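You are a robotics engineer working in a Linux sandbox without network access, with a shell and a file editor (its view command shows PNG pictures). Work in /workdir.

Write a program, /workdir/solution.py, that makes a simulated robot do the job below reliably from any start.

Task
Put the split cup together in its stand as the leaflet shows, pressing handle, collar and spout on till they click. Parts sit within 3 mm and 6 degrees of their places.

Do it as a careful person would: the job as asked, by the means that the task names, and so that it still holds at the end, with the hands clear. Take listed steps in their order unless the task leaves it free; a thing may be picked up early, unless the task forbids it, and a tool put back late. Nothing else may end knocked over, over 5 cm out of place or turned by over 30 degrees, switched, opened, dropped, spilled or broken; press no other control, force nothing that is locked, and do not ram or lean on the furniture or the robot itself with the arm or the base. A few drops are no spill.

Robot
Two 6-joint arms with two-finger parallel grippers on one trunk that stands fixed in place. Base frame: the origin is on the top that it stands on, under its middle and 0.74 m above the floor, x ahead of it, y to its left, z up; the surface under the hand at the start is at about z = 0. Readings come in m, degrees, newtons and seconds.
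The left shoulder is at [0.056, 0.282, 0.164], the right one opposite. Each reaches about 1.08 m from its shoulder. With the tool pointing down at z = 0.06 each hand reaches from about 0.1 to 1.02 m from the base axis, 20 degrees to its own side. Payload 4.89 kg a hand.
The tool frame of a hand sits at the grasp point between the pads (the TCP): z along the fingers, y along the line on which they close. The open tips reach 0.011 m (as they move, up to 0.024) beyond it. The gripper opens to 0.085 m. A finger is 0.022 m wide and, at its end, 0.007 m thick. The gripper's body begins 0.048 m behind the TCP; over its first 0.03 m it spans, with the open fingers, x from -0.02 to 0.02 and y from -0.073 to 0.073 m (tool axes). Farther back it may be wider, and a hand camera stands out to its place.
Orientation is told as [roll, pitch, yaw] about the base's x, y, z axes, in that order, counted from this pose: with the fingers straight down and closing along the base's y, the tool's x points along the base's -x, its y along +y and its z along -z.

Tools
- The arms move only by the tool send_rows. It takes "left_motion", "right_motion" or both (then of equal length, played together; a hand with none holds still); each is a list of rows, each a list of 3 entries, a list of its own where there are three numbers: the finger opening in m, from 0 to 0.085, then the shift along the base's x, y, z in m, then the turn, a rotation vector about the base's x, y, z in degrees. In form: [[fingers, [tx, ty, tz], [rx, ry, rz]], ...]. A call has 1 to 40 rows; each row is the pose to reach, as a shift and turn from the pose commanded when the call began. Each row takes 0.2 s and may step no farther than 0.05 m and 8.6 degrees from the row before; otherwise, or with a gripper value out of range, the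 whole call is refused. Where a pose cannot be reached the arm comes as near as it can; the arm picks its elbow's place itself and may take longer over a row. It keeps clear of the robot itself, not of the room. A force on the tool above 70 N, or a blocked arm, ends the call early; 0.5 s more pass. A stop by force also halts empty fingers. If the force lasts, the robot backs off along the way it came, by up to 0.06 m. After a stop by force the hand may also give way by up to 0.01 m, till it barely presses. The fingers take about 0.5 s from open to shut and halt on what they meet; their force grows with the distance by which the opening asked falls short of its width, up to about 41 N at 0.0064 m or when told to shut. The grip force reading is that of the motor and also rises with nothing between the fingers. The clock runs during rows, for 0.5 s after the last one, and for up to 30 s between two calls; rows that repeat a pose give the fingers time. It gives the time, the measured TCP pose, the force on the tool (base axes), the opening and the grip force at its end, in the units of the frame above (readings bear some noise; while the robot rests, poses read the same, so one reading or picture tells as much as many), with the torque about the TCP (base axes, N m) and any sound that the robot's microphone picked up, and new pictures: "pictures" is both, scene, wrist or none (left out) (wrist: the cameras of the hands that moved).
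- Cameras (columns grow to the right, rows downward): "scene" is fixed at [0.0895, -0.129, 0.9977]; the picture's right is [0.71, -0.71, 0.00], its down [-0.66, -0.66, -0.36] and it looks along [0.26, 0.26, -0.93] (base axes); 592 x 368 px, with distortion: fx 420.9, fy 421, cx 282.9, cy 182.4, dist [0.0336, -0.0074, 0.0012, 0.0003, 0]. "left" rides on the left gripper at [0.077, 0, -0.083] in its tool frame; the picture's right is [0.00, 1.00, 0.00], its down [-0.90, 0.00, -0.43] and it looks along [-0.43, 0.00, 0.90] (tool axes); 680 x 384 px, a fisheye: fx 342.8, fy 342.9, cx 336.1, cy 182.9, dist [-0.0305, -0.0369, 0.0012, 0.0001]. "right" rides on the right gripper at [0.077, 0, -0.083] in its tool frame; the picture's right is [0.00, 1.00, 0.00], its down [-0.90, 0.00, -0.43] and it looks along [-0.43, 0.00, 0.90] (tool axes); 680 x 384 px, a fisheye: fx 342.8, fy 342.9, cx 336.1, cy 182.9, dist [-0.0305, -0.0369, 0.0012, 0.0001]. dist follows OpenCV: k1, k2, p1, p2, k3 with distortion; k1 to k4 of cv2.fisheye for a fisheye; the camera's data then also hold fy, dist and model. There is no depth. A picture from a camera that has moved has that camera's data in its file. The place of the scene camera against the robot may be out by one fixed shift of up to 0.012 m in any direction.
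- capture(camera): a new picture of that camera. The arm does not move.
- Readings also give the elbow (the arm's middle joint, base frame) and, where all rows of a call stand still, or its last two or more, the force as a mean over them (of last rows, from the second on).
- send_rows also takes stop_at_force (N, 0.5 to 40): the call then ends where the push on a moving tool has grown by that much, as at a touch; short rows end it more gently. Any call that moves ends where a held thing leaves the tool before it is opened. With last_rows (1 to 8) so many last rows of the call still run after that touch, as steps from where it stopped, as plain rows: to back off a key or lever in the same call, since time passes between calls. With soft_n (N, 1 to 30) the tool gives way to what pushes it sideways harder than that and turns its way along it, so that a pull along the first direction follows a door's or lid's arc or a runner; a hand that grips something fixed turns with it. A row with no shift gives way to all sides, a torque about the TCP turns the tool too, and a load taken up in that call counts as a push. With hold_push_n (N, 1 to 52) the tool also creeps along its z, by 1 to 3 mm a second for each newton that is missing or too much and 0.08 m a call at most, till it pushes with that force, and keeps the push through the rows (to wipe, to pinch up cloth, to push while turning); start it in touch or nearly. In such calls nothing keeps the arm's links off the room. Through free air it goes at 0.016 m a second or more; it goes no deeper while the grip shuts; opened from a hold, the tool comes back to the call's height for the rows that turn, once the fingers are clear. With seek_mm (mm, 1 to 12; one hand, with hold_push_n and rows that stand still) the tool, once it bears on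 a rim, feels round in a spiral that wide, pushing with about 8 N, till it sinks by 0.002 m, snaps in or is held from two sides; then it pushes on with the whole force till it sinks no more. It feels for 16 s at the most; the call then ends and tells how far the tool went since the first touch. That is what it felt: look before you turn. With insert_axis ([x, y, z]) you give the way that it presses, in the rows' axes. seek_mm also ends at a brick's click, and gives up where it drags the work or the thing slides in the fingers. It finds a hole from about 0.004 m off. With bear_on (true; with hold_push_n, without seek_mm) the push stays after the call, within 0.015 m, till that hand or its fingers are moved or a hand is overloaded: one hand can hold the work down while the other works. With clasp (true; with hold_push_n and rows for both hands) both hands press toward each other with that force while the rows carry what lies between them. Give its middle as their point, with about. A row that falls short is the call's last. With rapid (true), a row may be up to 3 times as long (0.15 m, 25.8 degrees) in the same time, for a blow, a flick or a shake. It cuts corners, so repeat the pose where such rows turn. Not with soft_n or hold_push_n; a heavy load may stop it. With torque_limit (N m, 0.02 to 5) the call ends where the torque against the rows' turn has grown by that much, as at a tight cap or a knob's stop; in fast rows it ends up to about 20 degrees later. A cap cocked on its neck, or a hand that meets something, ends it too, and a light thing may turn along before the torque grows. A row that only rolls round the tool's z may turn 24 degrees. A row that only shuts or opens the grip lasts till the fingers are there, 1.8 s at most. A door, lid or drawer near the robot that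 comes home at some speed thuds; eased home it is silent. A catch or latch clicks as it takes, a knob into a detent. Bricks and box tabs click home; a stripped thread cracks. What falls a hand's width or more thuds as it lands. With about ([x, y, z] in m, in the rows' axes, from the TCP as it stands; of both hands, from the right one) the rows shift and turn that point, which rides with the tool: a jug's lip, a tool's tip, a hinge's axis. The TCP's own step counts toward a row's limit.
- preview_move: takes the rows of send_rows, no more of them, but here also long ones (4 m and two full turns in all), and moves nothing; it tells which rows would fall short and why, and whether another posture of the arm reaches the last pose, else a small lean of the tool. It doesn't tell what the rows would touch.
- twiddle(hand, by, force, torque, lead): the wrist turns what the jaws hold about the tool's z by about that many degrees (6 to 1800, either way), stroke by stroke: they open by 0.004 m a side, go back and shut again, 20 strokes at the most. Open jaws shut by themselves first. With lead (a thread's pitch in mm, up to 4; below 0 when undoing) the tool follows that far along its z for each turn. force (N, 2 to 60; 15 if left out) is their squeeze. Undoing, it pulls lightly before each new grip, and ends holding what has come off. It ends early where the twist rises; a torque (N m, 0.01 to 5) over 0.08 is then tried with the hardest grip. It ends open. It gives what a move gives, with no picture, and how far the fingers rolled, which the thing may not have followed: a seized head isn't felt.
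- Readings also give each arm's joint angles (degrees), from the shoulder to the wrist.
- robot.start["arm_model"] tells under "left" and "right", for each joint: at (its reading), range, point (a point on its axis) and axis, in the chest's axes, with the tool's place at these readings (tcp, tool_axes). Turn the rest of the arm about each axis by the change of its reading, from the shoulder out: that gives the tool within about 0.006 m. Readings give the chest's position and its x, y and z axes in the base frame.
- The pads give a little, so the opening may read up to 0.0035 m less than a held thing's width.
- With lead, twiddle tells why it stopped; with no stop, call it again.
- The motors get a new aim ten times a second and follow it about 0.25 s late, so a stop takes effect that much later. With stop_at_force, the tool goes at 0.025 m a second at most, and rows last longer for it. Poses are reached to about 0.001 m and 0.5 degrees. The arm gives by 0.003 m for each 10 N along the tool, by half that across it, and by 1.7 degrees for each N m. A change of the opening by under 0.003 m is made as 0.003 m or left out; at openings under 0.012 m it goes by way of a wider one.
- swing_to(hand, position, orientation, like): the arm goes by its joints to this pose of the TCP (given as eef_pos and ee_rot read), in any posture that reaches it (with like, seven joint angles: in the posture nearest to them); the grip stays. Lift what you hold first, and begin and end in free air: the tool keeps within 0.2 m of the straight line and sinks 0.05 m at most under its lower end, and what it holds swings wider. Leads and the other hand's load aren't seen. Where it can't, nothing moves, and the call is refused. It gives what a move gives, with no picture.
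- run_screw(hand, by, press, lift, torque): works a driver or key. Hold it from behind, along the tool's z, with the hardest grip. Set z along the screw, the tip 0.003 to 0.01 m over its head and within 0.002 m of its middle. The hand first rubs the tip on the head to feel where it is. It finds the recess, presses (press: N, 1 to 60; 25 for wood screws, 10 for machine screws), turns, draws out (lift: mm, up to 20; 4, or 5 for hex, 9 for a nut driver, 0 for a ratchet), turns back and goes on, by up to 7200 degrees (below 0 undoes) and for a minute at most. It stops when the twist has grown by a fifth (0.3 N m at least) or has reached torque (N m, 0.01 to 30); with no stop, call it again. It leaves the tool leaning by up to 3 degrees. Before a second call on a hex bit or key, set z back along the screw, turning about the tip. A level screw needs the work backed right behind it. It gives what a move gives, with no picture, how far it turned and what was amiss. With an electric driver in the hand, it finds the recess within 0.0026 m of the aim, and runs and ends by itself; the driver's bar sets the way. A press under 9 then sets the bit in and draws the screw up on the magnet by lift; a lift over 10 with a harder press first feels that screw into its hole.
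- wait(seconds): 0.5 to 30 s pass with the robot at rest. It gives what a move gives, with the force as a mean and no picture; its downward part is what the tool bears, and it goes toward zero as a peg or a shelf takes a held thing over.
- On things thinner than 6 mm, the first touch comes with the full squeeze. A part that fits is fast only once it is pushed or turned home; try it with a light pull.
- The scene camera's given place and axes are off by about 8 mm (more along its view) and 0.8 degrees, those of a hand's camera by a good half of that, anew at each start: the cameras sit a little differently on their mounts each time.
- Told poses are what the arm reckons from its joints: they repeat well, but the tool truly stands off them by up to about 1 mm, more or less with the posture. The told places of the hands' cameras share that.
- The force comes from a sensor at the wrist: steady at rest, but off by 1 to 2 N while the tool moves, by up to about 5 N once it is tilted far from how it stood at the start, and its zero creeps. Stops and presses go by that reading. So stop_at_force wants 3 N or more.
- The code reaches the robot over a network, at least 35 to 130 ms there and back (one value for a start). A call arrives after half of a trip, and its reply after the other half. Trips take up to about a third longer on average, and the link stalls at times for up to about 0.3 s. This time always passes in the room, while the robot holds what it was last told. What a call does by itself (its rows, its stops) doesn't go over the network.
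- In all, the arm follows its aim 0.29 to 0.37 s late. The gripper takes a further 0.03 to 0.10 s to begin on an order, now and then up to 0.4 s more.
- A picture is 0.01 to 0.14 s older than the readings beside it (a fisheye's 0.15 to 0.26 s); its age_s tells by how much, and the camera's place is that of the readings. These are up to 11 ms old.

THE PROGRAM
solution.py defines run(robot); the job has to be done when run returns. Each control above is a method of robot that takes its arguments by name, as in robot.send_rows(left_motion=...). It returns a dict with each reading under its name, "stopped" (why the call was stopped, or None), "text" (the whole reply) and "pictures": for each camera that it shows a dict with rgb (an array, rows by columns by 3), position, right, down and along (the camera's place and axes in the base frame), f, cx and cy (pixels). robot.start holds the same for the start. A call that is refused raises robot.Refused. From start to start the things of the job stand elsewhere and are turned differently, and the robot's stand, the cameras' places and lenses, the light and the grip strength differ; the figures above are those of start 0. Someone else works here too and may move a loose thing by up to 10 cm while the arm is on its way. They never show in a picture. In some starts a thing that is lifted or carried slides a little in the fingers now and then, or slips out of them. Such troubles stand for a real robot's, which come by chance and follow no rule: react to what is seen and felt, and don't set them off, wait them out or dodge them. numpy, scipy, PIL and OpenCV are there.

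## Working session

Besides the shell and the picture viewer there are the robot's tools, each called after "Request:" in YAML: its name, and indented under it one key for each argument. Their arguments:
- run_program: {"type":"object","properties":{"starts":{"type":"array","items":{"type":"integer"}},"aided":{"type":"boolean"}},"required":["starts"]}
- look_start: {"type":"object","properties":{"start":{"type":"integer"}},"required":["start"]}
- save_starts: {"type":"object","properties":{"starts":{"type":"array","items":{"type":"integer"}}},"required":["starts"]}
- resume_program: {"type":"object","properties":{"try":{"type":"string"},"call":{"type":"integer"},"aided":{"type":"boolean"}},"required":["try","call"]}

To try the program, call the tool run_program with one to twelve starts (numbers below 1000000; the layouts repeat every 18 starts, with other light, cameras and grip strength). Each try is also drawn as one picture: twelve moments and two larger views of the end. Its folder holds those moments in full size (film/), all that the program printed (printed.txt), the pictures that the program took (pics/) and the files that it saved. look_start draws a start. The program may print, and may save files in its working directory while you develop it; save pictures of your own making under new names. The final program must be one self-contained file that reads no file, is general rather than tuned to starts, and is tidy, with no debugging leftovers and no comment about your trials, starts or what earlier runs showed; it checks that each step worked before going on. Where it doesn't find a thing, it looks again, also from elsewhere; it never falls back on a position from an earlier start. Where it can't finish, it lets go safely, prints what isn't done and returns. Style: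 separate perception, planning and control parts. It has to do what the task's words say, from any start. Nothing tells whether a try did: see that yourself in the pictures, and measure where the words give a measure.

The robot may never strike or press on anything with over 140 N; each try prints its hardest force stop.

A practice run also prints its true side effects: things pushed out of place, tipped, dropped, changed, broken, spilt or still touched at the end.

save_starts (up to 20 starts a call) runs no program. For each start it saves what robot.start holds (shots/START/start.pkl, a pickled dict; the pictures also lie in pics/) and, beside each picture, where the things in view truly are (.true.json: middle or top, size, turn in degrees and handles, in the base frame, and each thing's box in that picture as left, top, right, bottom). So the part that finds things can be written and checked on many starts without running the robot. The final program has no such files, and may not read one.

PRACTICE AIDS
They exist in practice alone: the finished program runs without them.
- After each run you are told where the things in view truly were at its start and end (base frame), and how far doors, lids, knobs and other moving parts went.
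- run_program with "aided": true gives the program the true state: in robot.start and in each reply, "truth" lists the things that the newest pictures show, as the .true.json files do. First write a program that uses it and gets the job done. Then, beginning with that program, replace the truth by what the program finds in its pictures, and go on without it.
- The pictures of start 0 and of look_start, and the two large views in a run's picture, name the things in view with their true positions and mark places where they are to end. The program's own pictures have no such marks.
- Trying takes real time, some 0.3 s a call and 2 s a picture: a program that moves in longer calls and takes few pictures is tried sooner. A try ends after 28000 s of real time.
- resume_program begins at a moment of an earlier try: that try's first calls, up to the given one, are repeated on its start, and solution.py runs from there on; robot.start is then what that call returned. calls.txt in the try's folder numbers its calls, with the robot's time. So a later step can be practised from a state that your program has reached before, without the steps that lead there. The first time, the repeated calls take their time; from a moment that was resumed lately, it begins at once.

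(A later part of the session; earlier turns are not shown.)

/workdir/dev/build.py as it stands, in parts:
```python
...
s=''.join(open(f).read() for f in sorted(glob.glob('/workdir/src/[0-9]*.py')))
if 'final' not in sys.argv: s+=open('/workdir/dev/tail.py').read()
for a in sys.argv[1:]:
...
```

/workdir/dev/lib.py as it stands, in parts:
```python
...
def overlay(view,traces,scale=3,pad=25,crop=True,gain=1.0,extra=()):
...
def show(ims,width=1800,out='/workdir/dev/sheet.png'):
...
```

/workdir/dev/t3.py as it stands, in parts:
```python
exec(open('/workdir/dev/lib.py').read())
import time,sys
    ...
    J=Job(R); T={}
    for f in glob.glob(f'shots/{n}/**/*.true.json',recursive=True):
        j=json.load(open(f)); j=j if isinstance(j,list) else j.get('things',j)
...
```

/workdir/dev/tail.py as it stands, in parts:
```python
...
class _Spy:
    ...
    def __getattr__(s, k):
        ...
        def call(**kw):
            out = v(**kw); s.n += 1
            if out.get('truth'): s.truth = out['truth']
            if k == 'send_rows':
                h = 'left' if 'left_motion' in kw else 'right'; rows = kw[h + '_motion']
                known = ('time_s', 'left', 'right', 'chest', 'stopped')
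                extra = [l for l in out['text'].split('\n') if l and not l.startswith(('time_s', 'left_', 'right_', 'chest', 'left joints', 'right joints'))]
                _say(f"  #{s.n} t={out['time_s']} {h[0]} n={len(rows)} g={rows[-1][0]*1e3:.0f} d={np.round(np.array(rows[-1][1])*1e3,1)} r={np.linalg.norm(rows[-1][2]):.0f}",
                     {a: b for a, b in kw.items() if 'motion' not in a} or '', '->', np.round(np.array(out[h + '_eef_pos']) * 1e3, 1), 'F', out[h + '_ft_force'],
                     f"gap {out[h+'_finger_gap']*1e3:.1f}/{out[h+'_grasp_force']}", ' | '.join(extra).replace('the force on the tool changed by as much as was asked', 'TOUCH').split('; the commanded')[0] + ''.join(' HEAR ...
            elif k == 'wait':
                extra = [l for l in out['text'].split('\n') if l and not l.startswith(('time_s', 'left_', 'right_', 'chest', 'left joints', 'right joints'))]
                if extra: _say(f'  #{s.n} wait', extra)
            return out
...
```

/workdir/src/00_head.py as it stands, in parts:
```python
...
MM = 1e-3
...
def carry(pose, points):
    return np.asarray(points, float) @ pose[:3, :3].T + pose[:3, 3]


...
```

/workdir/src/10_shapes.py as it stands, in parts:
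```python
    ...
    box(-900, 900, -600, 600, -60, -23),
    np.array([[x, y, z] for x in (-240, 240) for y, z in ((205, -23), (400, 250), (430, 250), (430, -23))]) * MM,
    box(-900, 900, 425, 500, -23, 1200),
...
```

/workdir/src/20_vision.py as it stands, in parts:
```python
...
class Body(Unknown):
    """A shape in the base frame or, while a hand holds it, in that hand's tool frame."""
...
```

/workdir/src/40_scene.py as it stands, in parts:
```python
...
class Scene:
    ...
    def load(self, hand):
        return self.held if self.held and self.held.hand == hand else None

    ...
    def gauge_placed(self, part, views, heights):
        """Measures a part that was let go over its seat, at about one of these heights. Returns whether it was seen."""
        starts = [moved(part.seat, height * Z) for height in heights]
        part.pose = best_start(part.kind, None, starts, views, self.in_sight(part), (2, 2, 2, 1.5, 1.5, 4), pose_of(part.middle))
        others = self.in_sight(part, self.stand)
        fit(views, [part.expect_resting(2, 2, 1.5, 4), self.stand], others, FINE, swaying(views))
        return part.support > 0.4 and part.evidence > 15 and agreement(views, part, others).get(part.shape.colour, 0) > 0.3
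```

Request:
run_program:
  starts: [0]
  aided: true

```text
start 0: the program ran to its end; ended at 624 s after 321 calls; force stops 0; side effects: none; picture: runs/013_start0/film.png
truly, at the start (base frame, m): split cup middle [0.215, 0.282, 0.049], turned -74.0 degrees; long divider middle [0.284, -0.14, 0.047], turned -90.0 degrees; medium divider middle [0.374, -0.14, 0.047], turned -90.0 degrees; medium divider middle [0.464, -0.14, 0.047], turned -90.0 degrees; short divider middle [0.329, -0.27, 0.047], turned -90.0 degrees; short divider middle [0.419, -0.27, 0.047], turned -90.0 degrees; dust lid middle [0.483, 0.06, 0.026], turned -90.0 degrees; cup handle middle [0.229, 0.434, 0.018], turned 81.0 degrees; cup collar middle [0.372, 0.228, 0.017], turned 16.0 degrees; cup spout middle [0.448, 0.37, 0.076], turned -90.0 degrees; split cup leaflet middle [0.65, 0.077, 0.133], turned -90.0 degrees; split cup board middle [0.373, 0.06, 0.033], turned -90.0 degrees; cup stand middle [0.343, 0.06, 0.026], turned -90.0 degrees
truly, at the end (base frame, m): split cup middle [0.343, 0.06, 0.063], turned -90.0 degrees; dust lid middle [0.344, 0.06, 0.12], turned -90.0 degrees; cup handle middle [0.344, -0.017, 0.065], turned -90.0 degrees; cup collar middle [0.343, 0.06, 0.103], turned 15.0 degrees; cup spout middle [0.343, 0.126, 0.094], turned -90.0 degrees; cup stand middle [0.343, 0.06, 0.026], turned -90.0 degrees; split cup board middle [0.373, 0.06, 0.033], turned -90.0 degrees; split cup leaflet middle [0.653, 0.077, 0.133], turned -90.0 degrees
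The cup is put together.
```

```bash
cd /workdir; cat > dev/s.sh <<'E'
#!/bin/bash
# short digest of a run
for d in "$@"; do echo "== $d"; grep -E "MISHAP|LOWER.*False|HANDOVER|Traceback|TRACK.*False|HELD.*False|PLACED.*False|left the tool|HEARD|blocked|reach|above" $d/log.txt | cut -c1-${W:-200}; done
E
chmod +x dev/s.sh; dev/s.sh runs/013_start0; grep -E "LOWER|PLACED|PLAN|SEAT" runs/013_start0/log.txt | cut -c1-150; python3 - <<'E'
import pickle
rec=pickle.load(open('/workdir/runs/013_start0/rec.pkl','rb'))
last=None
for k,r in rec:
    if k=='view':
        t=[t for t in r['truth'] if 'leaflet' in t['name']]
        if t and (t[0]['centre'],t[0]['yaw'])!=last: last=(t[0]['centre'],t[0]['yaw']); print(r['n'],r['call'],t[0])
E
```

```text
== runs/013_start0
PLACED v[33, 34] False short divider [368.8 60.3 26.4] rpy [ -0.1  -0.6 -89.6] sup 0.40 ev 40 vs truth [-0.2 -1.4 -1.1] tilt 0
  #218 t=428.6 l n=15 g=0 d=[0. 0. 0.] r=0 {'hold_push_n': 20} -> [343.9  -0.4 116.6] F [-2.1, 1.4, 20.4] gap 0.0/31.2 heard: snap HEARDheard: snap
  #250 t=495.8 l n=15 g=72 d=[0. 0. 0.] r=0 {'hold_push_n': 20} -> [342.3  59.3 126.9] F [-3.8, 3.4, 21.5] gap 70.8/9.2 heard: snap HEARDheard: snap
  #251 t=497.1 l n=10 g=72 d=[-0.1  0.1 50. ] r=0  -> [341.8  60.2 144.2] F [-0.2, 0.0, -0.3] gap 72.8/0.1 stopped in row 5 (left hand): the held thing left the tool
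  #286 t=564.6 l n=15 g=21 d=[0. 0. 0.] r=0 {'hold_push_n': 35} -> [344.2 113.8 148.6] F [-3.1, 8.1, 35.4] gap 22.0/3.2 heard: snap HEARDheard: snap
PLAN cup 0.3s ('left', 'grasp', '[3.7 -40.9 83.9] rpy [180. -15. 180.]', 'w', 4.7, 'lean 15')
SEAT 0.0s [343.0 59.7 23.2] rpy [ -0.1   0.  -90. ] lean 15
LOWER cup True height -0.0
PLACED v[13, 14] True cup [343.4 60.0 23.1] rpy [  0.1  -0.1 -89.9] sup 0.68 ev 426 vs truth [0.3 0.  0.1] tilt 0
PLAN long divider 0.0s ('right', 'grasp', '[0.0 0.0 83.3] rpy [180.   0. 180.]', 'w', 3.0, 'lean 2')
SEAT 0.0s [343.4 60.0 27.1] rpy [-0.1  0.1 90.1] lean 0
LOWER long divider True height 19.9
PLACED v[18, 19] True long divider [343.3 58.6 26.4] rpy [  0.3  -0.8 -90.2] sup 0.64 ev 85 vs truth [ 0.2  0.2 -1.1] tilt 0
PLAN medium divider 0.1s ('right', 'grasp', '[0.0 0.0 83.3] rpy [180.   0. 180.]', 'w', 3.0, 'lean 2')
SEAT 0.0s [355.9 59.5 26.9] rpy [ 0.   0.  90.3] lean 0
LOWER medium divider True height 19.5
PLACED v[23, 24] True medium divider [355.9 59.3 26.3] rpy [ -0.   -0.6 -89.6] sup 0.54 ev 69 vs truth [-0.1 -0.3 -1.2] tilt 0
PLAN medium divider 0.0s ('right', 'grasp', '[0.0 0.0 83.3] rpy [180.   0. 180.]', 'w', 3.0, 'lean 2')
SEAT 0.0s [329.8 59.4 27.0] rpy [ 0.  -0.  90.6] lean 0
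LOWER medium divider True height 19.7
PLACED v[28, 29] True medium divider [330.2 58.8 26.1] rpy [  0.   -1.2 -90.6] sup 0.44 ev 55 vs truth [ 0.2 -1.4 -1.5] tilt 0
PLAN short divider 0.1s ('right', 'grasp', '[0.0 0.0 83.3] rpy [180.   0. 180.]', 'w', 3.0, 'lean 2')
SEAT 0.0s [368.8 59.7 27.0] rpy [ 0.   0.  90.4] lean 0
LOWER short divider True height 19.2
PLACED v[33, 34] False short divider [368.8 60.3 26.4] rpy [ -0.1  -0.6 -89.6] sup 0.40 ev 40 vs truth [-0.2 -1.4 -1.1] tilt 0
PLACED v[35, 36] True short divider [368.8 59.9 26.3] rpy [ -0.1  -0.9 -90.2] sup 0.43 ev 39 vs truth [-0.1 -1.5 -1.2] tilt 0
PLAN short divider 0.0s ('right', 'grasp', '[0.0 0.0 83.3] rpy [180.   0. 180.]', 'w', 3.0, 'lean 3')
SEAT 0.0s [316.6 59.5 27.0] rpy [ 0.   0.  90.6] lean 0
LOWER short divider True height 20.1
PLACED v[42, 43] True short divider [317.2 59.6 26.0] rpy [  0.4  -0.9 -90.3] sup 0.53 ev 52 vs truth [-0.1 -0.8 -1.5] tilt 0
PLAN handle 0.4s ('left', 'grasp', '[44.5 21.2 9.2] rpy [180.  60.  90.]', 'w', 14.5, 'lean 30')
SEAT 0.0s [343.3 4.3 59.0] rpy [ -0.   -0.  -89.7] lean 60
LOWER handle True height 1.6
PLACED v[49, 50] True handle [343.9 4.0 58.9] rpy [ -0.    0.5 -90.5] sup 0.79 ev 139 vs truth [-0.2 -0.6 -0.1] tilt 0
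PLAN collar 0.3s ('left', 'grasp', '[0.0 40.4 33.0] rpy [180.   0. 180.]', 'w', 15.0, 'lean 0')
SEAT 0.0s [342.4 59.8 95.3] rpy [0.1 0.1 0.6] lean 0
LOWER collar True height 1.3
PLACED v[54, 55] True collar [342.7 60.1 94.7] rpy [ -0.1  -0.3 -89.9] sup 0.65 ev 367 vs truth [-0.3  0.2 -0.3] tilt 0
PLAN spout 0.2s ('left', 'grasp', '[2.0 14.9 83.6] rpy [-180.     0.  -168.2]', 'w', 3.0, 'lean 1')
SEAT 0.0s [342.0 116.3 59.2] rpy [ -0.1   0.  -89.7] lean 0
LOWER spout True height 0.8
PLACED v[61, 62] True spout [343.2 116.5 58.3] rpy [  0.3  -0.2 -89.9] sup 0.82 ev 255 vs truth [-0.   0.1 -0.9] tilt 0
PLAN lid 1.1s ('left', 'grasp', '[0.0 0.0 42.2] rpy [180.   0. 120.]', 'w', 23.4, 'lean 1')
SEAT 0.0s [342.7 60.2 103.7] rpy [-0.3  0.1  0.1] lean 0
LOWER lid True height 0.3
PLACED v[68, 69] True lid [343.6 60.0 104.5] rpy [ -1.2  -0.3 -89.5] sup 0.73 ev 259 vs truth [-0.1  0.1  0.2] tilt 0
0 3 {'name': 'split cup leaflet', 'centre': [0.65, 0.077, 0.133], 'size': [0.42, 0.193, 0.265], 'yaw': -90.0, 'tilt': 0, 'foot_top_z': [0.0, 0.265]}
49 222 {'name': 'split cup leaflet', 'centre': [0.653, 0.077, 0.133], 'size': [0.42, 0.193, 0.265], 'yaw': -90.0, 'tilt': 0, 'foot_top_z': [0.0, 0.265]}
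```

View /workdir/runs/013_start0/film.png

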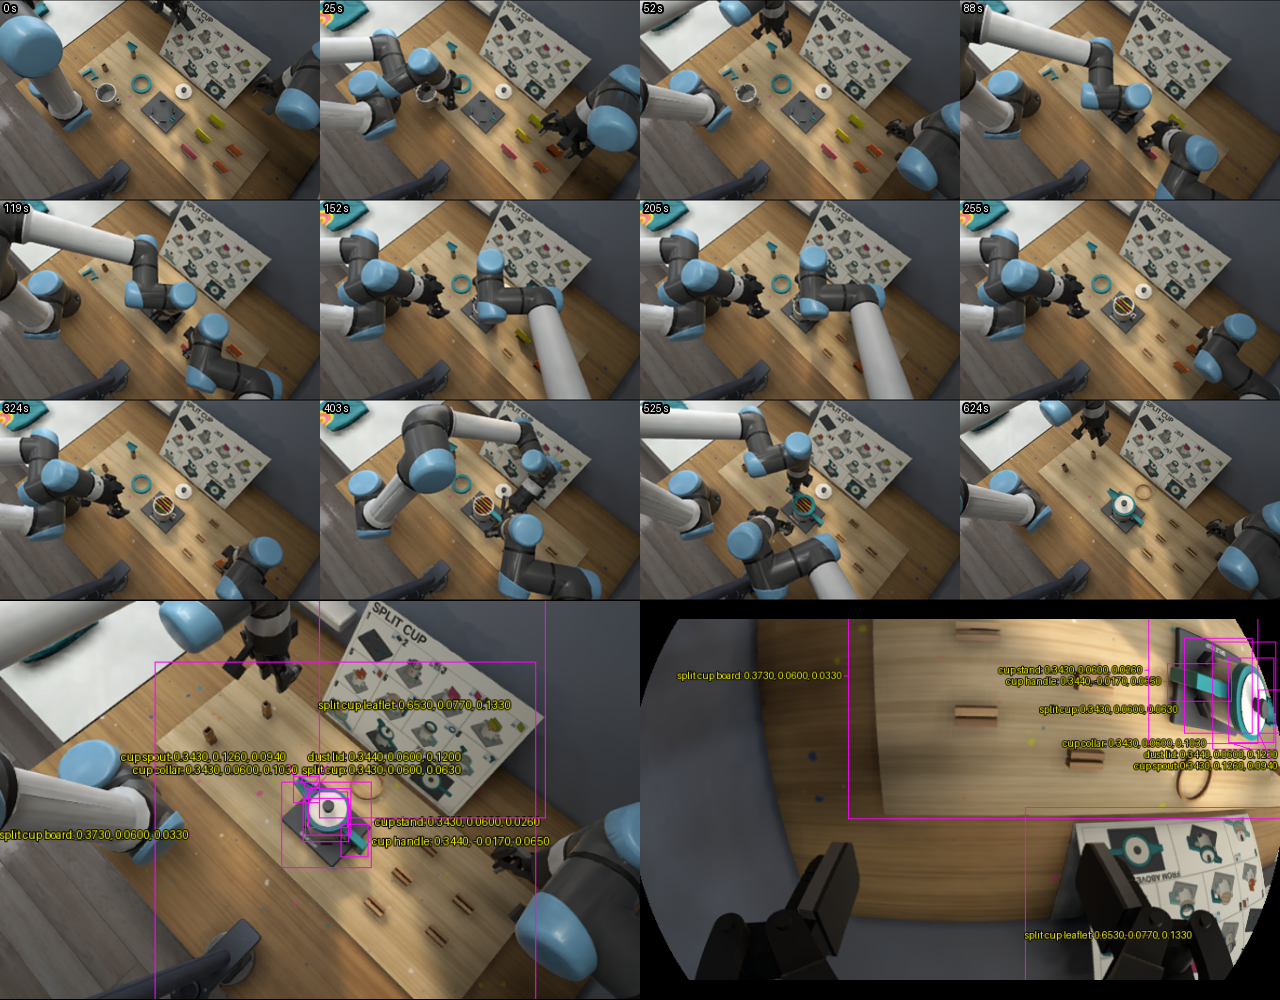

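```bash
cd /workdir; cat > dev/d9.py <<'E'
exec(open('/workdir/dev/lib.py').read())
for n in range(18):
    T={}
    for f in glob.glob(f'shots/{n}/**/*.true.json',recursive=True):
        j=json.load(open(f)); j=j if isinstance(j,list) else j.get('things',j)
        for t in j: T[t['name']]=t
    if 'split cup leaflet' in T and 'cup stand' in T: t=T['split cup leaflet']; print(n,np.round(np.subtract(t['centre'],T['cup stand']['centre']),3),t['yaw'],t['size'],end=' | ')
rec,cams,V=load('runs/013_start0'); S=Body(*[r for k,r in rec if k=='track'][0]['stand']).pose
def line(*P): return np.vstack([np.linspace(a,b,30) for a,b in zip(P,P[1:])])*MM
ex=[carry(S,line((x,210,-23),(x,y,242),(-x-34,y,242))) for x in (-227,193) for y in (345,)]
show([overlay(V[n],[],1.3,crop=False,extra=ex) for n in (0,1,3,6)])
E
OMP_NUM_THREADS=1 python3 dev/d9.py
```

```text
0 [0.307 0.017 0.107] -90.0 [0.42, 0.193, 0.265] | 1 [0.309 0.    0.107] -90.0 [0.42, 0.193, 0.265] | 2 [ 0.308 -0.013  0.107] -90.0 [0.42, 0.193, 0.265] | 3 [0.309 0.032 0.107] -90.0 [0.42, 0.193, 0.265] | 5 [0.305 0.    0.107] -90.0 [0.42, 0.193, 0.265] | 6 [0.305 0.    0.107] -90.0 [0.42, 0.193, 0.265] | 7 [0.305 0.    0.107] -90.0 [0.42, 0.193, 0.265] | 8 [0.305 0.    0.107] -90.0 [0.42, 0.193, 0.265] | 9 [0.305 0.    0.107] -90.0 [0.42, 0.193, 0.265] | 10 [0.305 0.    0.107] -90.0 [0.42, 0.193, 0.265] | 12 [0.305 0.    0.107] -90.0 [0.42, 0.193, 0.265] | 14 [0.305 0.    0.107] -90.0 [0.42, 0.193, 0.265] | 17 [ 0.307 -0.064  0.107] -90.0 [0.42, 0.193, 0.265] | 
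```

View /workdir/dev/sheet.png

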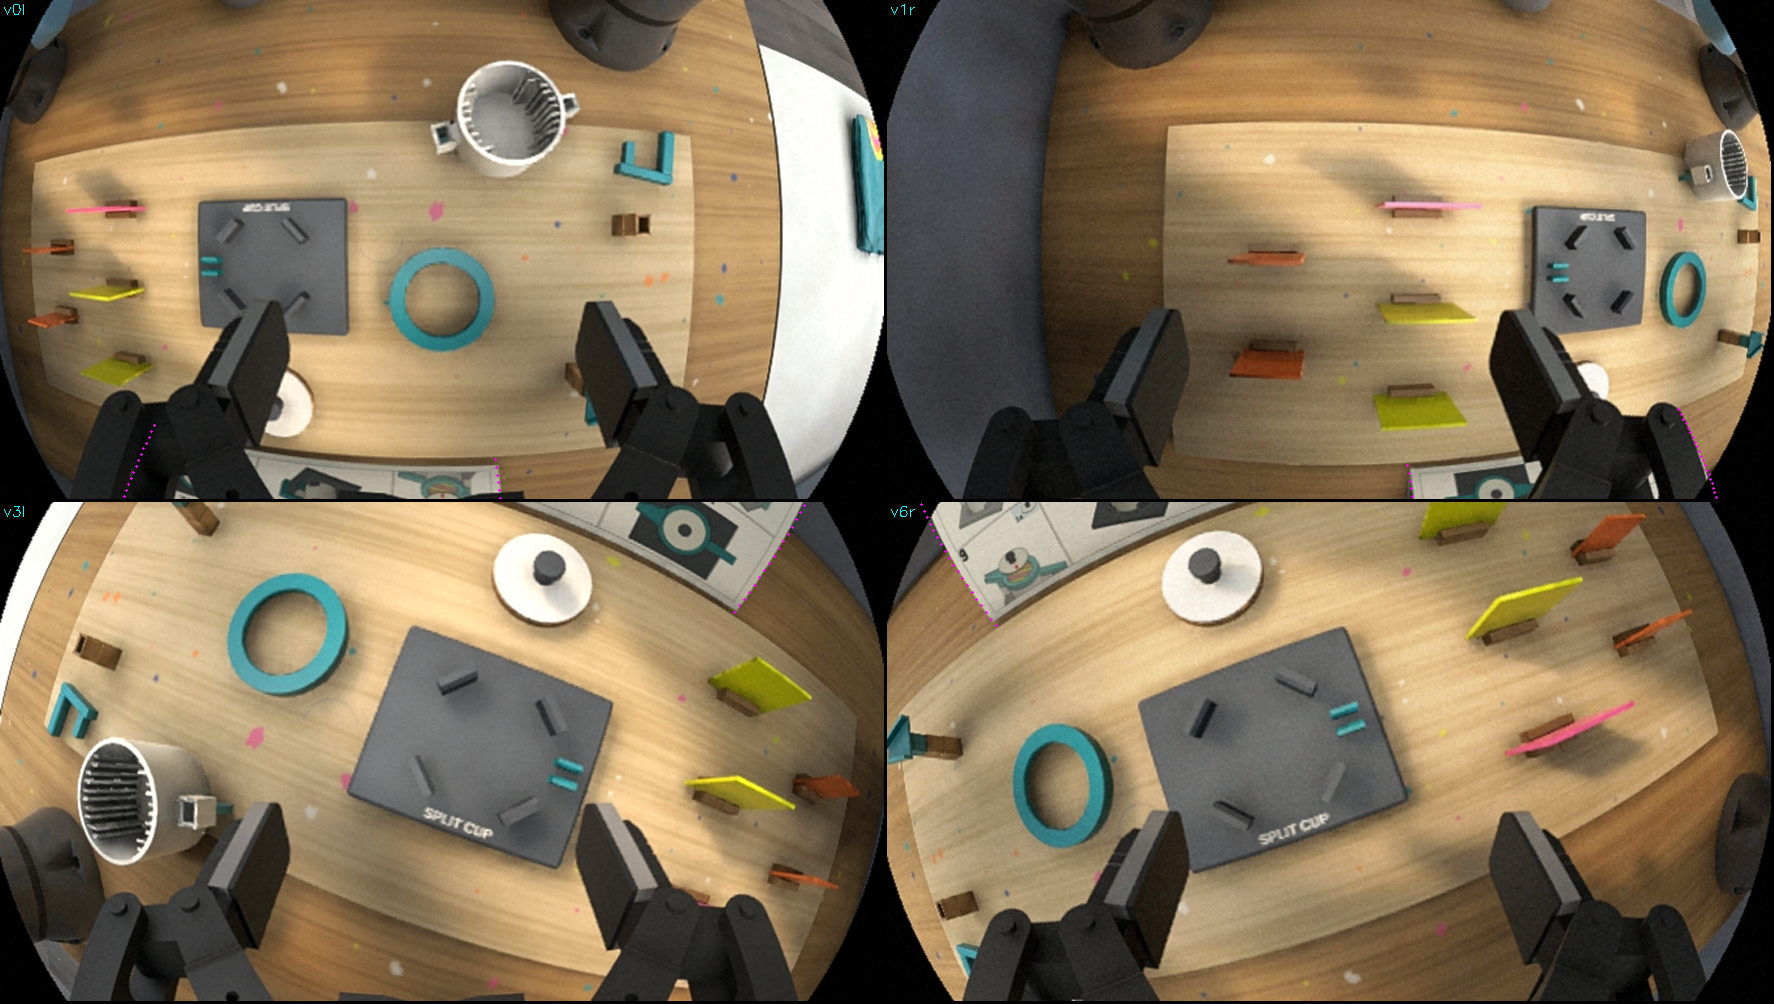

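```bash
cd /workdir; python3 - <<'E'
def sub(f,a,b):
    s=open(f).read(); assert s.count(a)==1,(f,a,s.count(a)); open(f,'w').write(s.replace(a,b))
sub('/workdir/src/10_shapes.py','for x in (-240, 240) for y, z in ((205, -23), (400, 250), (430, 250), (430, -23))','for x in (-300, 300) for y, z in ((198, -23), (335, 252), (430, 252), (430, -23))')
sub('/workdir/src/40_scene.py','return part.support > 0.4 and part.evidence > 15 and','return part.support > 0.3 and part.evidence > 15 and')
t='/workdir/dev/tail.py'
sub(t," + ''.join(' HEARD' + l for l in extra if l.startswith('heard')))"," + ''.join(' HEARD' + l[5:] for l in extra[1:] if l.startswith('heard')))")
sub('/workdir/dev/s.sh','HEARD|','HEARD|heard: [^s]|')
E
python3 dev/build.py; OMP_NUM_THREADS=1 python3 dev/t3.py | cut -c1-130
```

```text
1978 lines
cup 234 114 0.4s; handle 1200 618 0.5s; short divider 80 80 0.0s; collar 264 264 0.1s; long divider 80 80 0.0s; medium divider 80 
1 cup:l0/0 lon:r0/0 med:r0/0 med:r0/0 sho:r0/0 sho:r0/0 han:r44/45 col:l0/0 spo:l0/0 lid:l0/0
2 cup:l0/0 lon:r0/0 med:r0/0 med:r0/0 sho:r0/0 sho:r0/0 han:r14/HO (3s) col:l0/0 spo:l0/0 lid:l0/0
3 cup:l0/0 lon:r0/0 med:r0/0 med:r0/0 sho:r0/0 sho:r0/0 han:l44/45 col:l0/0 spo:l0/0 lid:l0/0
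4 incomplete
5 cup:l0/0 lon:r0/0 med:r0/0 med:r0/0 sho:r0/0 sho:r0/0 han:r14/HO (2s) col:l0/0 spo:l0/0 lid:l0/0
6 cup:l0/0 lon:r0/0 med:r0/0 med:r0/0 sho:r0/0 sho:r0/0 han:r44/45 col:l0/0 spo:l0/0 lid:l0/0
7 cup:l0/0 lon:r0/0 med:r0/0 med:r0/0 sho:r0/0 sho:r0/0 han:l0/HO (2s) col:l0/0 spo:l0/0 lid:r0/0
8 cup:l0/0 lon:r0/0 med:r0/0 med:r0/0 sho:r0/0 sho:r0/0 han:l29/59 col:l0/0 spo:l0/0 lid:l0/0
9 cup:l0/0 lon:r0/0 med:r0/0 med:r0/0 sho:r0/0 sho:r0/0 han:l15/HO col:l0/0 spo:l0/0 lid:r0/0
10 cup:l0/0 lon:r0/0 med:r0/0 med:r0/0 sho:r0/0 sho:r0/0 han:l29/59 col:l0/0 spo:l0/0 lid:l0/0
11 incomplete
12 cup:l0/0 lon:r0/0 med:r0/0 med:r0/0 sho:r0/0 sho:r0/0 han:r44/45 col:l0/0 spo:l0/0 lid:r0/0
13 incomplete
14 cup:l0/0 lon:r0/0 med:r0/0 med:r0/0 sho:r0/0 sho:r0/0 han:r44/45 col:l0/0 spo:l0/0 lid:l0/0
15 incomplete
16 incomplete
17 cup:l0/0 lon:r0/0 med:r0/0 med:r0/0 sho:r0/0 sho:r0/0 han:l44/45 col:l0/0 spo:l0/0 lid:l0/0
```

Request:
run_program:
  starts: [37,38,39,40,41,42,43,44,45,46,47,48]
  aided: true

```text
start 37: the program ran to its end; ended at 507 s after 246 calls; force stops 0; side effects: none; picture: runs/014_start37/film.png
truly, at the start (base frame, m): split cup middle [0.223, 0.222, 0.049], turned -158.0 degrees; long divider middle [0.284, -0.14, 0.047], turned -90.0 degrees; medium divider middle [0.374, -0.14, 0.047], turned -90.0 degrees; medium divider middle [0.464, -0.14, 0.047], turned -90.0 degrees; short divider middle [0.329, -0.27, 0.047], turned -90.0 degrees; short divider middle [0.419, -0.27, 0.047], turned -90.0 degrees; dust lid middle [0.483, 0.06, 0.026], turned -90.0 degrees; cup handle middle [0.22, 0.344, 0.018], turned -79.0 degrees; cup collar middle [0.405, 0.262, 0.017], turned -29.0 degrees; cup spout middle [0.448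, 0.37, 0.076], turned -90.0 degrees; split cup leaflet middle [0.652, 0.06, 0.133], turned -90.0 degrees
truly, at the end (base frame, m): split cup middle [0.343, 0.06, 0.063], turned -90.0 degrees; long divider middle [0.343, 0.061, 0.065], turned -90.0 degrees; medium divider middle [0.357, 0.06, 0.065], turned -90.0 degrees; medium divider middle [0.33, 0.061, 0.065], turned -90.0 degrees; short divider middle [0.317, 0.061, 0.065], turned -90.0 degrees; short divider middle [0.369, 0.061, 0.065], turned -90.0 degrees; dust lid middle [0.483, 0.06, 0.026], turned -90.0 degrees; cup handle middle [0.22, 0.344, 0.018], turned -79.0 degrees; cup collar middle [0.405, 0.262, 0.017], turned -29.0 degrees; cup spout middle [0.448, 0.37, 0.076], turned -90.0 degrees; cup stand middle [0.343, 0.06, 0.026], turned -90.0 degrees; split cup board middle [0.373, 0.06, 0.033], turned -90.0 degrees; split cup leaflet middle [0.652, 0.06, 0.133], turned -90.0 degrees
Trying again, as no clear way for the right arm.
Trying again, as no clear way for the right arm.
Trying again, as no clear way for the right arm.
Trying again, as no clear way for the right arm.
Trying again, as no clear way for the right arm.
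Trying again, as no clear way for the right arm.
Trying again, as no clear way for the right arm.
Trying again, as no clear way for the right arm.
Stopped, as the handle could not be fitted.
Not fitted: handle, collar, spout, lid

start 38: the program ran to its end; ended at 735 s after 367 calls; force stops 0; side effects: none; picture: runs/014_start38/film.png
truly, at the start (base frame, m): split cup middle [0.177, 0.181, 0.046], turned -38.0 degrees; long divider middle [0.284, -0.19, 0.047], turned -90.0 degrees; medium divider middle [0.374, -0.19, 0.047], turned -90.0 degrees; medium divider middle [0.464, -0.19, 0.047], turned -90.0 degrees; short divider middle [0.419, -0.32, 0.047], turned -90.0 degrees; dust lid middle [0.483, 0.01, 0.026], turned -90.0 degrees; cup handle middle [0.234, 0.351, 0.018], turned 23.0 degrees; cup collar middle [0.406, 0.157, 0.017], turned -86.0 degrees; cup spout middle [0.448, 0.32, 0.076], turned -90.0 degrees; split cup leaflet middle [0.651, -0.003, 0.133], turned -90.0 degrees; split cup board middle [0.373, 0.01, 0.033], turned -90.0 degrees
truly, at the end (base frame, m): split cup middle [0.344, 0.01, 0.063], turned -90.0 degrees; dust lid middle [0.344, 0.01, 0.12], turned -91.0 degrees; cup handle middle [0.344, -0.066, 0.065], turned -90.0 degrees; cup collar middle [0.344, 0.01, 0.103], turned -85.0 degrees; cup spout middle [0.344, 0.076, 0.094], turned -91.0 degrees; cup stand middle [0.343, 0.01, 0.026], turned -90.0 degrees; split cup board middle [0.373, 0.01, 0.033], turned -90.0 degrees; split cup leaflet middle [0.651, -0.003, 0.133], turned -90.0 degrees
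Trying again, as the fingers did not get hold of the handle.
Trying again, as the fingers did not get hold of the handle.
The cup is put together.

start 39: the program ran to its end; ended at 695 s after 346 calls; force stops 0; side effects: none; picture: runs/014_start39/film.png
truly, at the start (base frame, m): split cup middle [0.183, 0.215, 0.046], turned 29.0 degrees; long divider middle [0.284, -0.19, 0.047], turned -90.0 degrees; medium divider middle [0.374, -0.19, 0.047], turned -90.0 degrees; medium divider middle [0.464, -0.19, 0.047], turned -90.0 degrees; short divider middle [0.329, -0.32, 0.047], turned -90.0 degrees; short divider middle [0.419, -0.32, 0.047], turned -90.0 degrees; dust lid middle [0.483, 0.01, 0.026], turned -90.0 degrees; cup handle middle [0.306, 0.395, 0.018], turned 77.0 degrees; cup collar middle [0.427, 0.214, 0.017], turned 50.0 degrees; cup spout middle [0.448, 0.32, 0.076], turned -90.0 degrees; split cup leaflet middle [0.652, 0.042, 0.133], turned -90.0 degrees; split cup board middle [0.373, 0.01, 0.033], turned -90.0 degrees; cup stand middle [0.343, 0.01, 0.026], turned -90.0 degrees
truly, at the end (base frame, m): split cup middle [0.343, 0.009, 0.063], turned -90.0 degrees; dust lid middle [0.343, 0.009, 0.12], turned -90.0 degrees; cup handle middle [0.343, -0.067, 0.065], turned -90.0 degrees; cup collar middle [0.343, 0.009, 0.103], turned 50.0 degrees; cup spout middle [0.343, 0.075, 0.094], turned -90.0 degrees; split cup leaflet middle [0.652, 0.042, 0.133], turned -90.0 degrees; cup stand middle [0.343, 0.01, 0.026], turned -90.0 degrees; split cup board middle [0.373, 0.01, 0.033], turned -90.0 degrees
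solution.py:1929: UserWarning: Gimbal lock detected. Setting third angle to zero since it is not possible to uniquely determine all angles.
  if after: after(self, r, _tm.process_time() - t0, *a, **k)
The cup is put together.

start 40: the program ran to its end; ended at 55 s after 27 calls; force stops 0; side effects: none; picture: runs/014_start40/film.png
truly, at the start (base frame, m): split cup middle [0.199, 0.219, 0.049], turned 171.0 degrees; long divider middle [0.234, -0.14, 0.047], turned -90.0 degrees; medium divider middle [0.324, -0.14, 0.047], turned -90.0 degrees; medium divider middle [0.414, -0.14, 0.047], turned -90.0 degrees; short divider middle [0.279, -0.27, 0.047], turned -90.0 degrees; short divider middle [0.369, -0.27, 0.047], turned -90.0 degrees; dust lid middle [0.433, 0.06, 0.026], turned -90.0 degrees; cup handle middle [0.225, 0.311, 0.018], turned 3.0 degrees; cup collar middle [0.414, 0.266, 0.017], turned -9.0 degrees; cup spout middle [0.398, 0.37, 0.076], turned -90.0 degrees; split cup leaflet middle [0.6, 0.072, 0.133], turned -90.0 degrees
truly, at the end (base frame, m): split cup middle [0.199, 0.219, 0.049], turned 171.0 degrees; long divider middle [0.234, -0.14, 0.047], turned -90.0 degrees; medium divider middle [0.324, -0.14, 0.047], turned -90.0 degrees; medium divider middle [0.414, -0.14, 0.047], turned -90.0 degrees; short divider middle [0.279, -0.27, 0.047], turned -90.0 degrees; short divider middle [0.369, -0.27, 0.047], turned -90.0 degrees; dust lid middle [0.433, 0.06, 0.026], turned -90.0 degrees; cup handle middle [0.225, 0.311, 0.018], turned 3.0 degrees; cup collar middle [0.414, 0.266, 0.017], turned -9.0 degrees; cup spout middle [0.398, 0.37, 0.076], turned -90.0 degrees; split cup leaflet middle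 [0.6, 0.072, 0.133], turned -90.0 degrees; cup stand middle [0.293, 0.06, 0.026], turned -90.0 degrees; split cup board middle [0.323, 0.06, 0.033], turned -90.0 degrees
Stopped, as stopped in row 3 (right hand): the arm was blocked (forearm on something outside); the commanded pose is now the measured one.
Not fitted: cup, long divider, medium divider, medium divider, short divider, short divider, handle, collar, spout, lid

start 41: the program ran to its end; ended at 53 s after 26 calls; force stops 0; side effects: none; picture: runs/014_start41/film.png
truly, at the start (base frame, m): split cup middle [0.221, 0.234, 0.049], turned -39.0 degrees; long divider middle [0.234, -0.14, 0.047], turned -90.0 degrees; medium divider middle [0.324, -0.14, 0.047], turned -90.0 degrees; medium divider middle [0.414, -0.14, 0.047], turned -90.0 degrees; short divider middle [0.279, -0.27, 0.047], turned -90.0 degrees; short divider middle [0.369, -0.27, 0.047], turned -90.0 degrees; dust lid middle [0.433, 0.06, 0.026], turned -90.0 degrees; cup handle middle [0.209, 0.348, 0.018], turned 12.0 degrees; cup collar middle [0.41, 0.222, 0.017], turned 36.0 degrees; cup spout middle [0.398, 0.37, 0.076], turned -90.0 degrees; split cup leaflet middle [0.598, 0.06, 0.133], turned -90.0 degrees; split cup board middle [0.323, 0.06, 0.033], turned -90.0 degrees; cup stand middle [0.293, 0.06, 0.026], turned -90.0 degrees
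truly, at the end (base frame, m): split cup middle [0.221, 0.234, 0.049], turned -39.0 degrees; long divider middle [0.234, -0.14, 0.047], turned -90.0 degrees; medium divider middle [0.324, -0.14, 0.047], turned -90.0 degrees; medium divider middle [0.414, -0.14, 0.047], turned -90.0 degrees; short divider middle [0.279, -0.27, 0.047], turned -90.0 degrees; short divider middle [0.369, -0.27, 0.047], turned -90.0 degrees; dust lid middle [0.433, 0.06, 0.026], turned -90.0 degrees; cup handle middle [0.209, 0.348, 0.018], turned 12.0 degrees; cup collar middle [0.41, 0.222, 0.017], turned 36.0 degrees; cup spout middle [0.398, 0.37, 0.076], turned -90.0 degrees; split cup leaflet middle [0.598, 0.06, 0.133], turned -90.0 degrees; cup stand middle [0.293, 0.06, 0.026], turned -90.0 degrees; split cup board middle [0.323, 0.06, 0.033], turned -90.0 degrees
Stopped, as stopped in row 22 (right hand): the arm was blocked (forearm on something outside); the commanded pose is now the measured one.
Not fitted: cup, long divider, medium divider, medium divider, short divider, short divider, handle, collar, spout, lid

start 42: the program ran to its end; ended at 1320 s after 639 calls; force stops 0; side effects: none; picture: runs/014_start42/film.png
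truly, at the start (base frame, m): split cup middle [0.253, 0.259, 0.049], turned 177.0 degrees; long divider middle [0.284, -0.14, 0.047], turned -90.0 degrees; medium divider middle [0.374, -0.14, 0.047], turned -90.0 degrees; medium divider middle [0.464, -0.14, 0.047], turned -90.0 degrees; short divider middle [0.329, -0.27, 0.047], turned -90.0 degrees; short divider middle [0.419, -0.27, 0.047], turned -90.0 degrees; dust lid middle [0.483, 0.06, 0.026], turned -90.0 degrees; cup handle middle [0.195, 0.149, 0.018], turned 51.0 degrees; cup collar middle [0.433, 0.272, 0.017], turned 150.0 degrees; cup spout middle [0.448, 0.37, 0.076], turned -90.0 degrees; split cup leaflet middle [0.648, 0.06, 0.133], turned -90.0 degrees; split cup board middle [0.373, 0.06, 0.033], turned -90.0 degrees; cup stand middle [0.343, 0.06, 0.026], turned -90.0 degrees
truly, at the end (base frame, m): split cup middle [0.343, 0.061, 0.063], turned -90.0 degrees; long divider middle [0.343, 0.061, 0.065], turned -90.0 degrees; medium divider middle [0.356, 0.061, 0.065], turned -90.0 degrees; medium divider middle [0.334, 0.059, 0.064], turned -89.0 degrees; short divider middle [0.33, -0.27, 0.047], turned -90.0 degrees; short divider middle [0.42, -0.27, 0.047], turned -90.0 degrees; dust lid middle [0.483, 0.06, 0.026], turned -90.0 degrees; cup handle middle [0.195, 0.149, 0.018], turned 51.0 degrees; cup collar middle [0.433, 0.272, 0.017], turned 150.0 degrees; cup spout middle [0.448, 0.37, 0.076], turned -90.0 degrees; cup stand middle [0.343, 0.06, 0.026], turned -90.0 degrees; split cup board middle [0.373, 0.06, 0.033], turned -90.0 degrees; split cup leaflet middle [0.648, 0.06, 0.133], turned -90.0 degrees
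Trying again, as the part slipped out of the fingers.
Trying again, as the medium divider does not go home.
Trying again, as stopped in row 13 (right hand): the arm was blocked; the commanded pose is now the measured one.
Trying again, as stopped in row 13 (right hand): the arm was blocked (forearm on something outside); the commanded pose is now the measured one.
Trying again, as stopped in row 13 (right hand): the arm was blocked; the commanded pose is now the measured one.
Trying again, as stopped in row 13 (right hand): the arm was blocked; the commanded pose is now the measured one.
Trying again, as stopped in row 13 (right hand): the arm was blocked (forearm on something outside); the commanded pose is now the measured one.
Trying again, as stopped in row 13 (right hand): the arm was blocked; the commanded pose is now the measured one.
Stopped, as the medium divider could not be fitted.
Not fitted: medium divider, short divider, short divider, handle, collar, spout, lid

start 43: the program ran to its end; ended at 1079 s after 599 calls; force stops 0; side effects: none; picture: runs/014_start43/film.png
truly, at the start (base frame, m): split cup middle [0.178, 0.159, 0.049], turned -101.0 degrees; long divider middle [0.235, -0.24, 0.047], turned -90.0 degrees; medium divider middle [0.325, -0.24, 0.047], turned -90.0 degrees; medium divider middle [0.415, -0.24, 0.047], turned -90.0 degrees; short divider middle [0.28, -0.37, 0.047], turned -90.0 degrees; short divider middle [0.37, -0.37, 0.047], turned -90.0 degrees; dust lid middle [0.437, -0.14, 0.025], turned 94.0 degrees; cup handle middle [0.286, 0.215, 0.018], turned 161.0 degrees; cup collar middle [0.41, 0.135, 0.017], turned 100.0 degrees; cup spout middle [0.398, 0.27, 0.076], turned -90.0 degrees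; split cup leaflet middle [0.598, -0.04, 0.133], turned -90.0 degrees; split cup board middle [0.323, -0.04, 0.033], turned -90.0 degrees; cup stand middle [0.293, -0.04, 0.026], turned -90.0 degrees
truly, at the end (base frame, m): split cup middle [0.293, -0.04, 0.063], turned -90.0 degrees; dust lid middle [0.294, -0.04, 0.12], turned 97.0 degrees; cup handle middle [0.293, -0.117, 0.065], turned -91.0 degrees; cup collar middle [0.293, -0.04, 0.103], turned 99.0 degrees; cup spout middle [0.294, 0.026, 0.094], turned -90.0 degrees; split cup leaflet middle [0.598, -0.04, 0.133], turned -90.0 degrees; split cup board middle [0.323, -0.04, 0.033], turned -90.0 degrees; cup stand middle [0.293, -0.04, 0.026], turned -90.0 degrees
Trying again, as the short divider is no longer where it was.
solution.py:1929: UserWarning: Gimbal lock detected. Setting third angle to zero since it is not possible to uniquely determine all angles.
  if after: after(self, r, _tm.process_time() - t0, *a, **k)
Trying again, as the handle does not go in.
The cup is put together.

start 44: the program ran to its end; ended at 207 s after 103 calls; force stops 0; side effects: none; picture: runs/014_start44/film.png
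truly, at the start (base frame, m): split cup middle [0.304, 0.463, 0.049], turned -170.0 degrees; long divider middle [0.284, -0.14, 0.047], turned -90.0 degrees; medium divider middle [0.374, -0.14, 0.047], turned -90.0 degrees; medium divider middle [0.464, -0.14, 0.047], turned -90.0 degrees; short divider middle [0.329, -0.27, 0.047], turned -90.0 degrees; short divider middle [0.419, -0.27, 0.047], turned -90.0 degrees; dust lid middle [0.483, 0.06, 0.026], turned -90.0 degrees; cup handle middle [0.216, 0.216, 0.017], turned -90.0 degrees; cup collar middle [0.435, 0.221, 0.017], turned -16.0 degrees; cup spout middle [0.448, 0.37, 0.076], turned -90.0 degrees; split cup leaflet middle [0.648, 0.06, 0.133], turned -90.0 degrees; split cup board middle [0.373, 0.06, 0.033], turned -90.0 degrees; cup stand middle [0.343, 0.06, 0.026], turned -90.0 degrees
truly, at the end (base frame, m): split cup middle [0.304, 0.463, 0.049], turned -170.0 degrees; long divider middle [0.284, -0.14, 0.047], turned -90.0 degrees; medium divider middle [0.374, -0.14, 0.047], turned -90.0 degrees; medium divider middle [0.464, -0.14, 0.047], turned -90.0 degrees; short divider middle [0.329, -0.27, 0.047], turned -90.0 degrees; short divider middle [0.419, -0.27, 0.047], turned -90.0 degrees; dust lid middle [0.483, 0.06, 0.026], turned -90.0 degrees; cup handle middle [0.216, 0.216, 0.017], turned -90.0 degrees; cup collar middle [0.435, 0.221, 0.017], turned -16.0 degrees; cup spout middle [0.448, 0.37, 0.076], turned -90.0 degrees; cup stand middle [0.343, 0.06, 0.026], turned -90.0 degrees; split cup board middle [0.373, 0.06, 0.033], turned -90.0 degrees; split cup leaflet middle [0.648, 0.06, 0.133], turned -90.0 degrees
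Trying again, as the cup is no longer where it was.
Trying again, as the cup is no longer where it was.
Trying again, as the cup is no longer where it was.
Trying again, as the cup is no longer where it was.
Trying again, as the cup is no longer where it was.
Trying again, as the cup is no longer where it was.
Trying again, as the cup is no longer where it was.
Trying again, as the cup is no longer where it was.
Stopped, as the cup could not be fitted.
Not fitted: cup, long divider, medium divider, medium divider, short divider, short divider, handle, collar, spout, lid

start 45: the program ran to its end; ended at 784 s after 405 calls; force stops 0; side effects: none; picture: runs/014_start45/film.png
truly, at the start (base frame, m): split cup middle [0.181, 0.211, 0.046], turned 6.0 degrees; long divider middle [0.284, -0.19, 0.047], turned -90.0 degrees; medium divider middle [0.374, -0.19, 0.047], turned -90.0 degrees; medium divider middle [0.464, -0.19, 0.047], turned -90.0 degrees; short divider middle [0.329, -0.32, 0.047], turned -90.0 degrees; short divider middle [0.419, -0.32, 0.047], turned -90.0 degrees; dust lid middle [0.494, -0.083, 0.025], turned -179.0 degrees; cup handle middle [0.229, 0.304, 0.018], turned -158.0 degrees; cup collar middle [0.448, 0.195, 0.017], turned -90.0 degrees; cup spout middle [0.448, 0.32, 0.076], turned -90.0 degrees; split cup leaflet middle [0.648, 0.01, 0.133], turned -90.0 degrees; split cup board middle [0.373, 0.01, 0.033], turned -90.0 degrees; cup stand middle [0.343, 0.01, 0.026], turned -90.0 degrees
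truly, at the end (base frame, m): split cup middle [0.343, 0.009, 0.063], turned -90.0 degrees; dust lid middle [0.343, 0.009, 0.12], turned 179.0 degrees; cup handle middle [0.343, -0.067, 0.065], turned -91.0 degrees; cup collar middle [0.343, 0.009, 0.103], turned -89.0 degrees; cup spout middle [0.344, 0.075, 0.094], turned -90.0 degrees; cup stand middle [0.343, 0.01, 0.026], turned -90.0 degrees; split cup board middle [0.373, 0.01, 0.033], turned -90.0 degrees; split cup leaflet middle [0.648, 0.01, 0.133], turned -90.0 degrees
Trying again, as the short divider is no longer where it was.
Trying again, as the collar is no longer where it was.
The cup is put together.

start 46: the program ran to its end; ended at 744 s after 388 calls; force stops 0; side effects: none; picture: runs/014_start46/film.png
truly, at the start (base frame, m): split cup middle [0.267, 0.305, 0.049], turned 168.0 degrees; long divider middle [0.284, -0.19, 0.047], turned -90.0 degrees; medium divider middle [0.374, -0.19, 0.047], turned -90.0 degrees; medium divider middle [0.464, -0.19, 0.047], turned -90.0 degrees; short divider middle [0.329, -0.32, 0.047], turned -90.0 degrees; short divider middle [0.419, -0.32, 0.047], turned -90.0 degrees; dust lid middle [0.483, 0.01, 0.026], turned -90.0 degrees; cup handle middle [0.18, 0.218, 0.015], turned 168.0 degrees; cup collar middle [0.475, 0.23, 0.017], turned -16.0 degrees; cup spout middle [0.448, 0.32, 0.076], turned -90.0 degrees; split cup leaflet middle [0.648, 0.01, 0.133], turned -90.0 degrees; split cup board middle [0.373, 0.01, 0.033], turned -90.0 degrees; cup stand middle [0.343, 0.01, 0.026], turned -90.0 degrees
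truly, at the end (base frame, m): split cup middle [0.343, 0.009, 0.063], turned -90.0 degrees; dust lid middle [0.343, 0.009, 0.12], turned -92.0 degrees; cup handle middle [0.344, -0.067, 0.065], turned -89.0 degrees; cup collar middle [0.343, 0.009, 0.103], turned -14.0 degrees; cup spout middle [0.343, 0.075, 0.094], turned -90.0 degrees; cup stand middle [0.343, 0.01, 0.026], turned -90.0 degrees; split cup board middle [0.373, 0.01, 0.033], turned -90.0 degrees; split cup leaflet middle [0.648, 0.01, 0.133], turned -90.0 degrees
Trying again, as the handle is no longer where it was.
The cup is put together.

start 47: the program ran to its end; ended at 54 s after 26 calls; force stops 0; side effects: none; picture: runs/014_start47/film.png
truly, at the start (base frame, m): split cup middle [0.281, 0.31, 0.049], turned -93.0 degrees; long divider middle [0.234, -0.14, 0.047], turned -90.0 degrees; medium divider middle [0.324, -0.14, 0.047], turned -90.0 degrees; medium divider middle [0.414, -0.14, 0.047], turned -90.0 degrees; short divider middle [0.279, -0.27, 0.047], turned -90.0 degrees; short divider middle [0.369, -0.27, 0.047], turned -90.0 degrees; dust lid middle [0.441, -0.035, 0.025], turned 179.0 degrees; cup handle middle [0.169, 0.286, 0.018], turned 80.0 degrees; cup collar middle [0.408, 0.266, 0.017], turned 17.0 degrees; cup spout middle [0.398, 0.37, 0.076], turned -90.0 degrees; split cup leaflet middle [0.598, 0.06, 0.133], turned -90.0 degrees
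truly, at the end (base frame, m): split cup middle [0.281, 0.31, 0.049], turned -93.0 degrees; long divider middle [0.234, -0.14, 0.047], turned -90.0 degrees; medium divider middle [0.324, -0.14, 0.047], turned -90.0 degrees; medium divider middle [0.414, -0.14, 0.047], turned -90.0 degrees; short divider middle [0.279, -0.27, 0.047], turned -90.0 degrees; short divider middle [0.369, -0.27, 0.047], turned -90.0 degrees; dust lid middle [0.441, -0.035, 0.025], turned 179.0 degrees; cup handle middle [0.169, 0.286, 0.018], turned 80.0 degrees; cup collar middle [0.408, 0.266, 0.017], turned 17.0 degrees; cup spout middle [0.398, 0.37, 0.076], turned -90.0 degrees; split cup leaflet middle [0.598, 0.06, 0.133], turned -90.0 degrees; cup stand middle [0.293, 0.06, 0.026], turned -90.0 degrees; split cup board middle [0.323, 0.06, 0.033], turned -90.0 degrees
Stopped, as stopped in row 22 (right hand): the arm was blocked; the commanded pose is now the measured one.
Not fitted: cup, long divider, medium divider, medium divider, short divider, short divider, handle, collar, spout, lid

start 48: the program ran to its end; ended at 626 s after 315 calls; force stops 0; side effects: none; picture: runs/014_start48/film.png
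truly, at the start (base frame, m): split cup middle [0.246, 0.289, 0.049], turned -36.0 degrees; long divider middle [0.285, -0.19, 0.047], turned -90.0 degrees; medium divider middle [0.375, -0.19, 0.047], turned -90.0 degrees; medium divider middle [0.465, -0.19, 0.047], turned -90.0 degrees; short divider middle [0.33, -0.32, 0.047], turned -90.0 degrees; short divider middle [0.42, -0.32, 0.047], turned -90.0 degrees; dust lid middle [0.487, -0.077, 0.025], turned -7.0 degrees; cup handle middle [0.212, 0.117, 0.018], turned -41.0 degrees; cup collar middle [0.425, 0.206, 0.017], turned -163.0 degrees; cup spout middle [0.448, 0.32, 0.076], turned -90.0 degrees; split cup leaflet middle [0.648, 0.01, 0.133], turned -90.0 degrees
truly, at the end (base frame, m): split cup middle [0.343, 0.01, 0.063], turned -90.0 degrees; dust lid middle [0.344, 0.009, 0.12], turned -5.0 degrees; cup handle middle [0.344, -0.067, 0.065], turned -89.0 degrees; cup collar middle [0.343, 0.01, 0.103], turned -162.0 degrees; cup spout middle [0.343, 0.076, 0.094], turned -90.0 degrees; cup stand middle [0.343, 0.01, 0.026], turned -90.0 degrees; split cup board middle [0.373, 0.01, 0.033], turned -90.0 degrees; split cup leaflet middle [0.648, 0.01, 0.133], turned -90.0 degrees
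The cup is put together.
```

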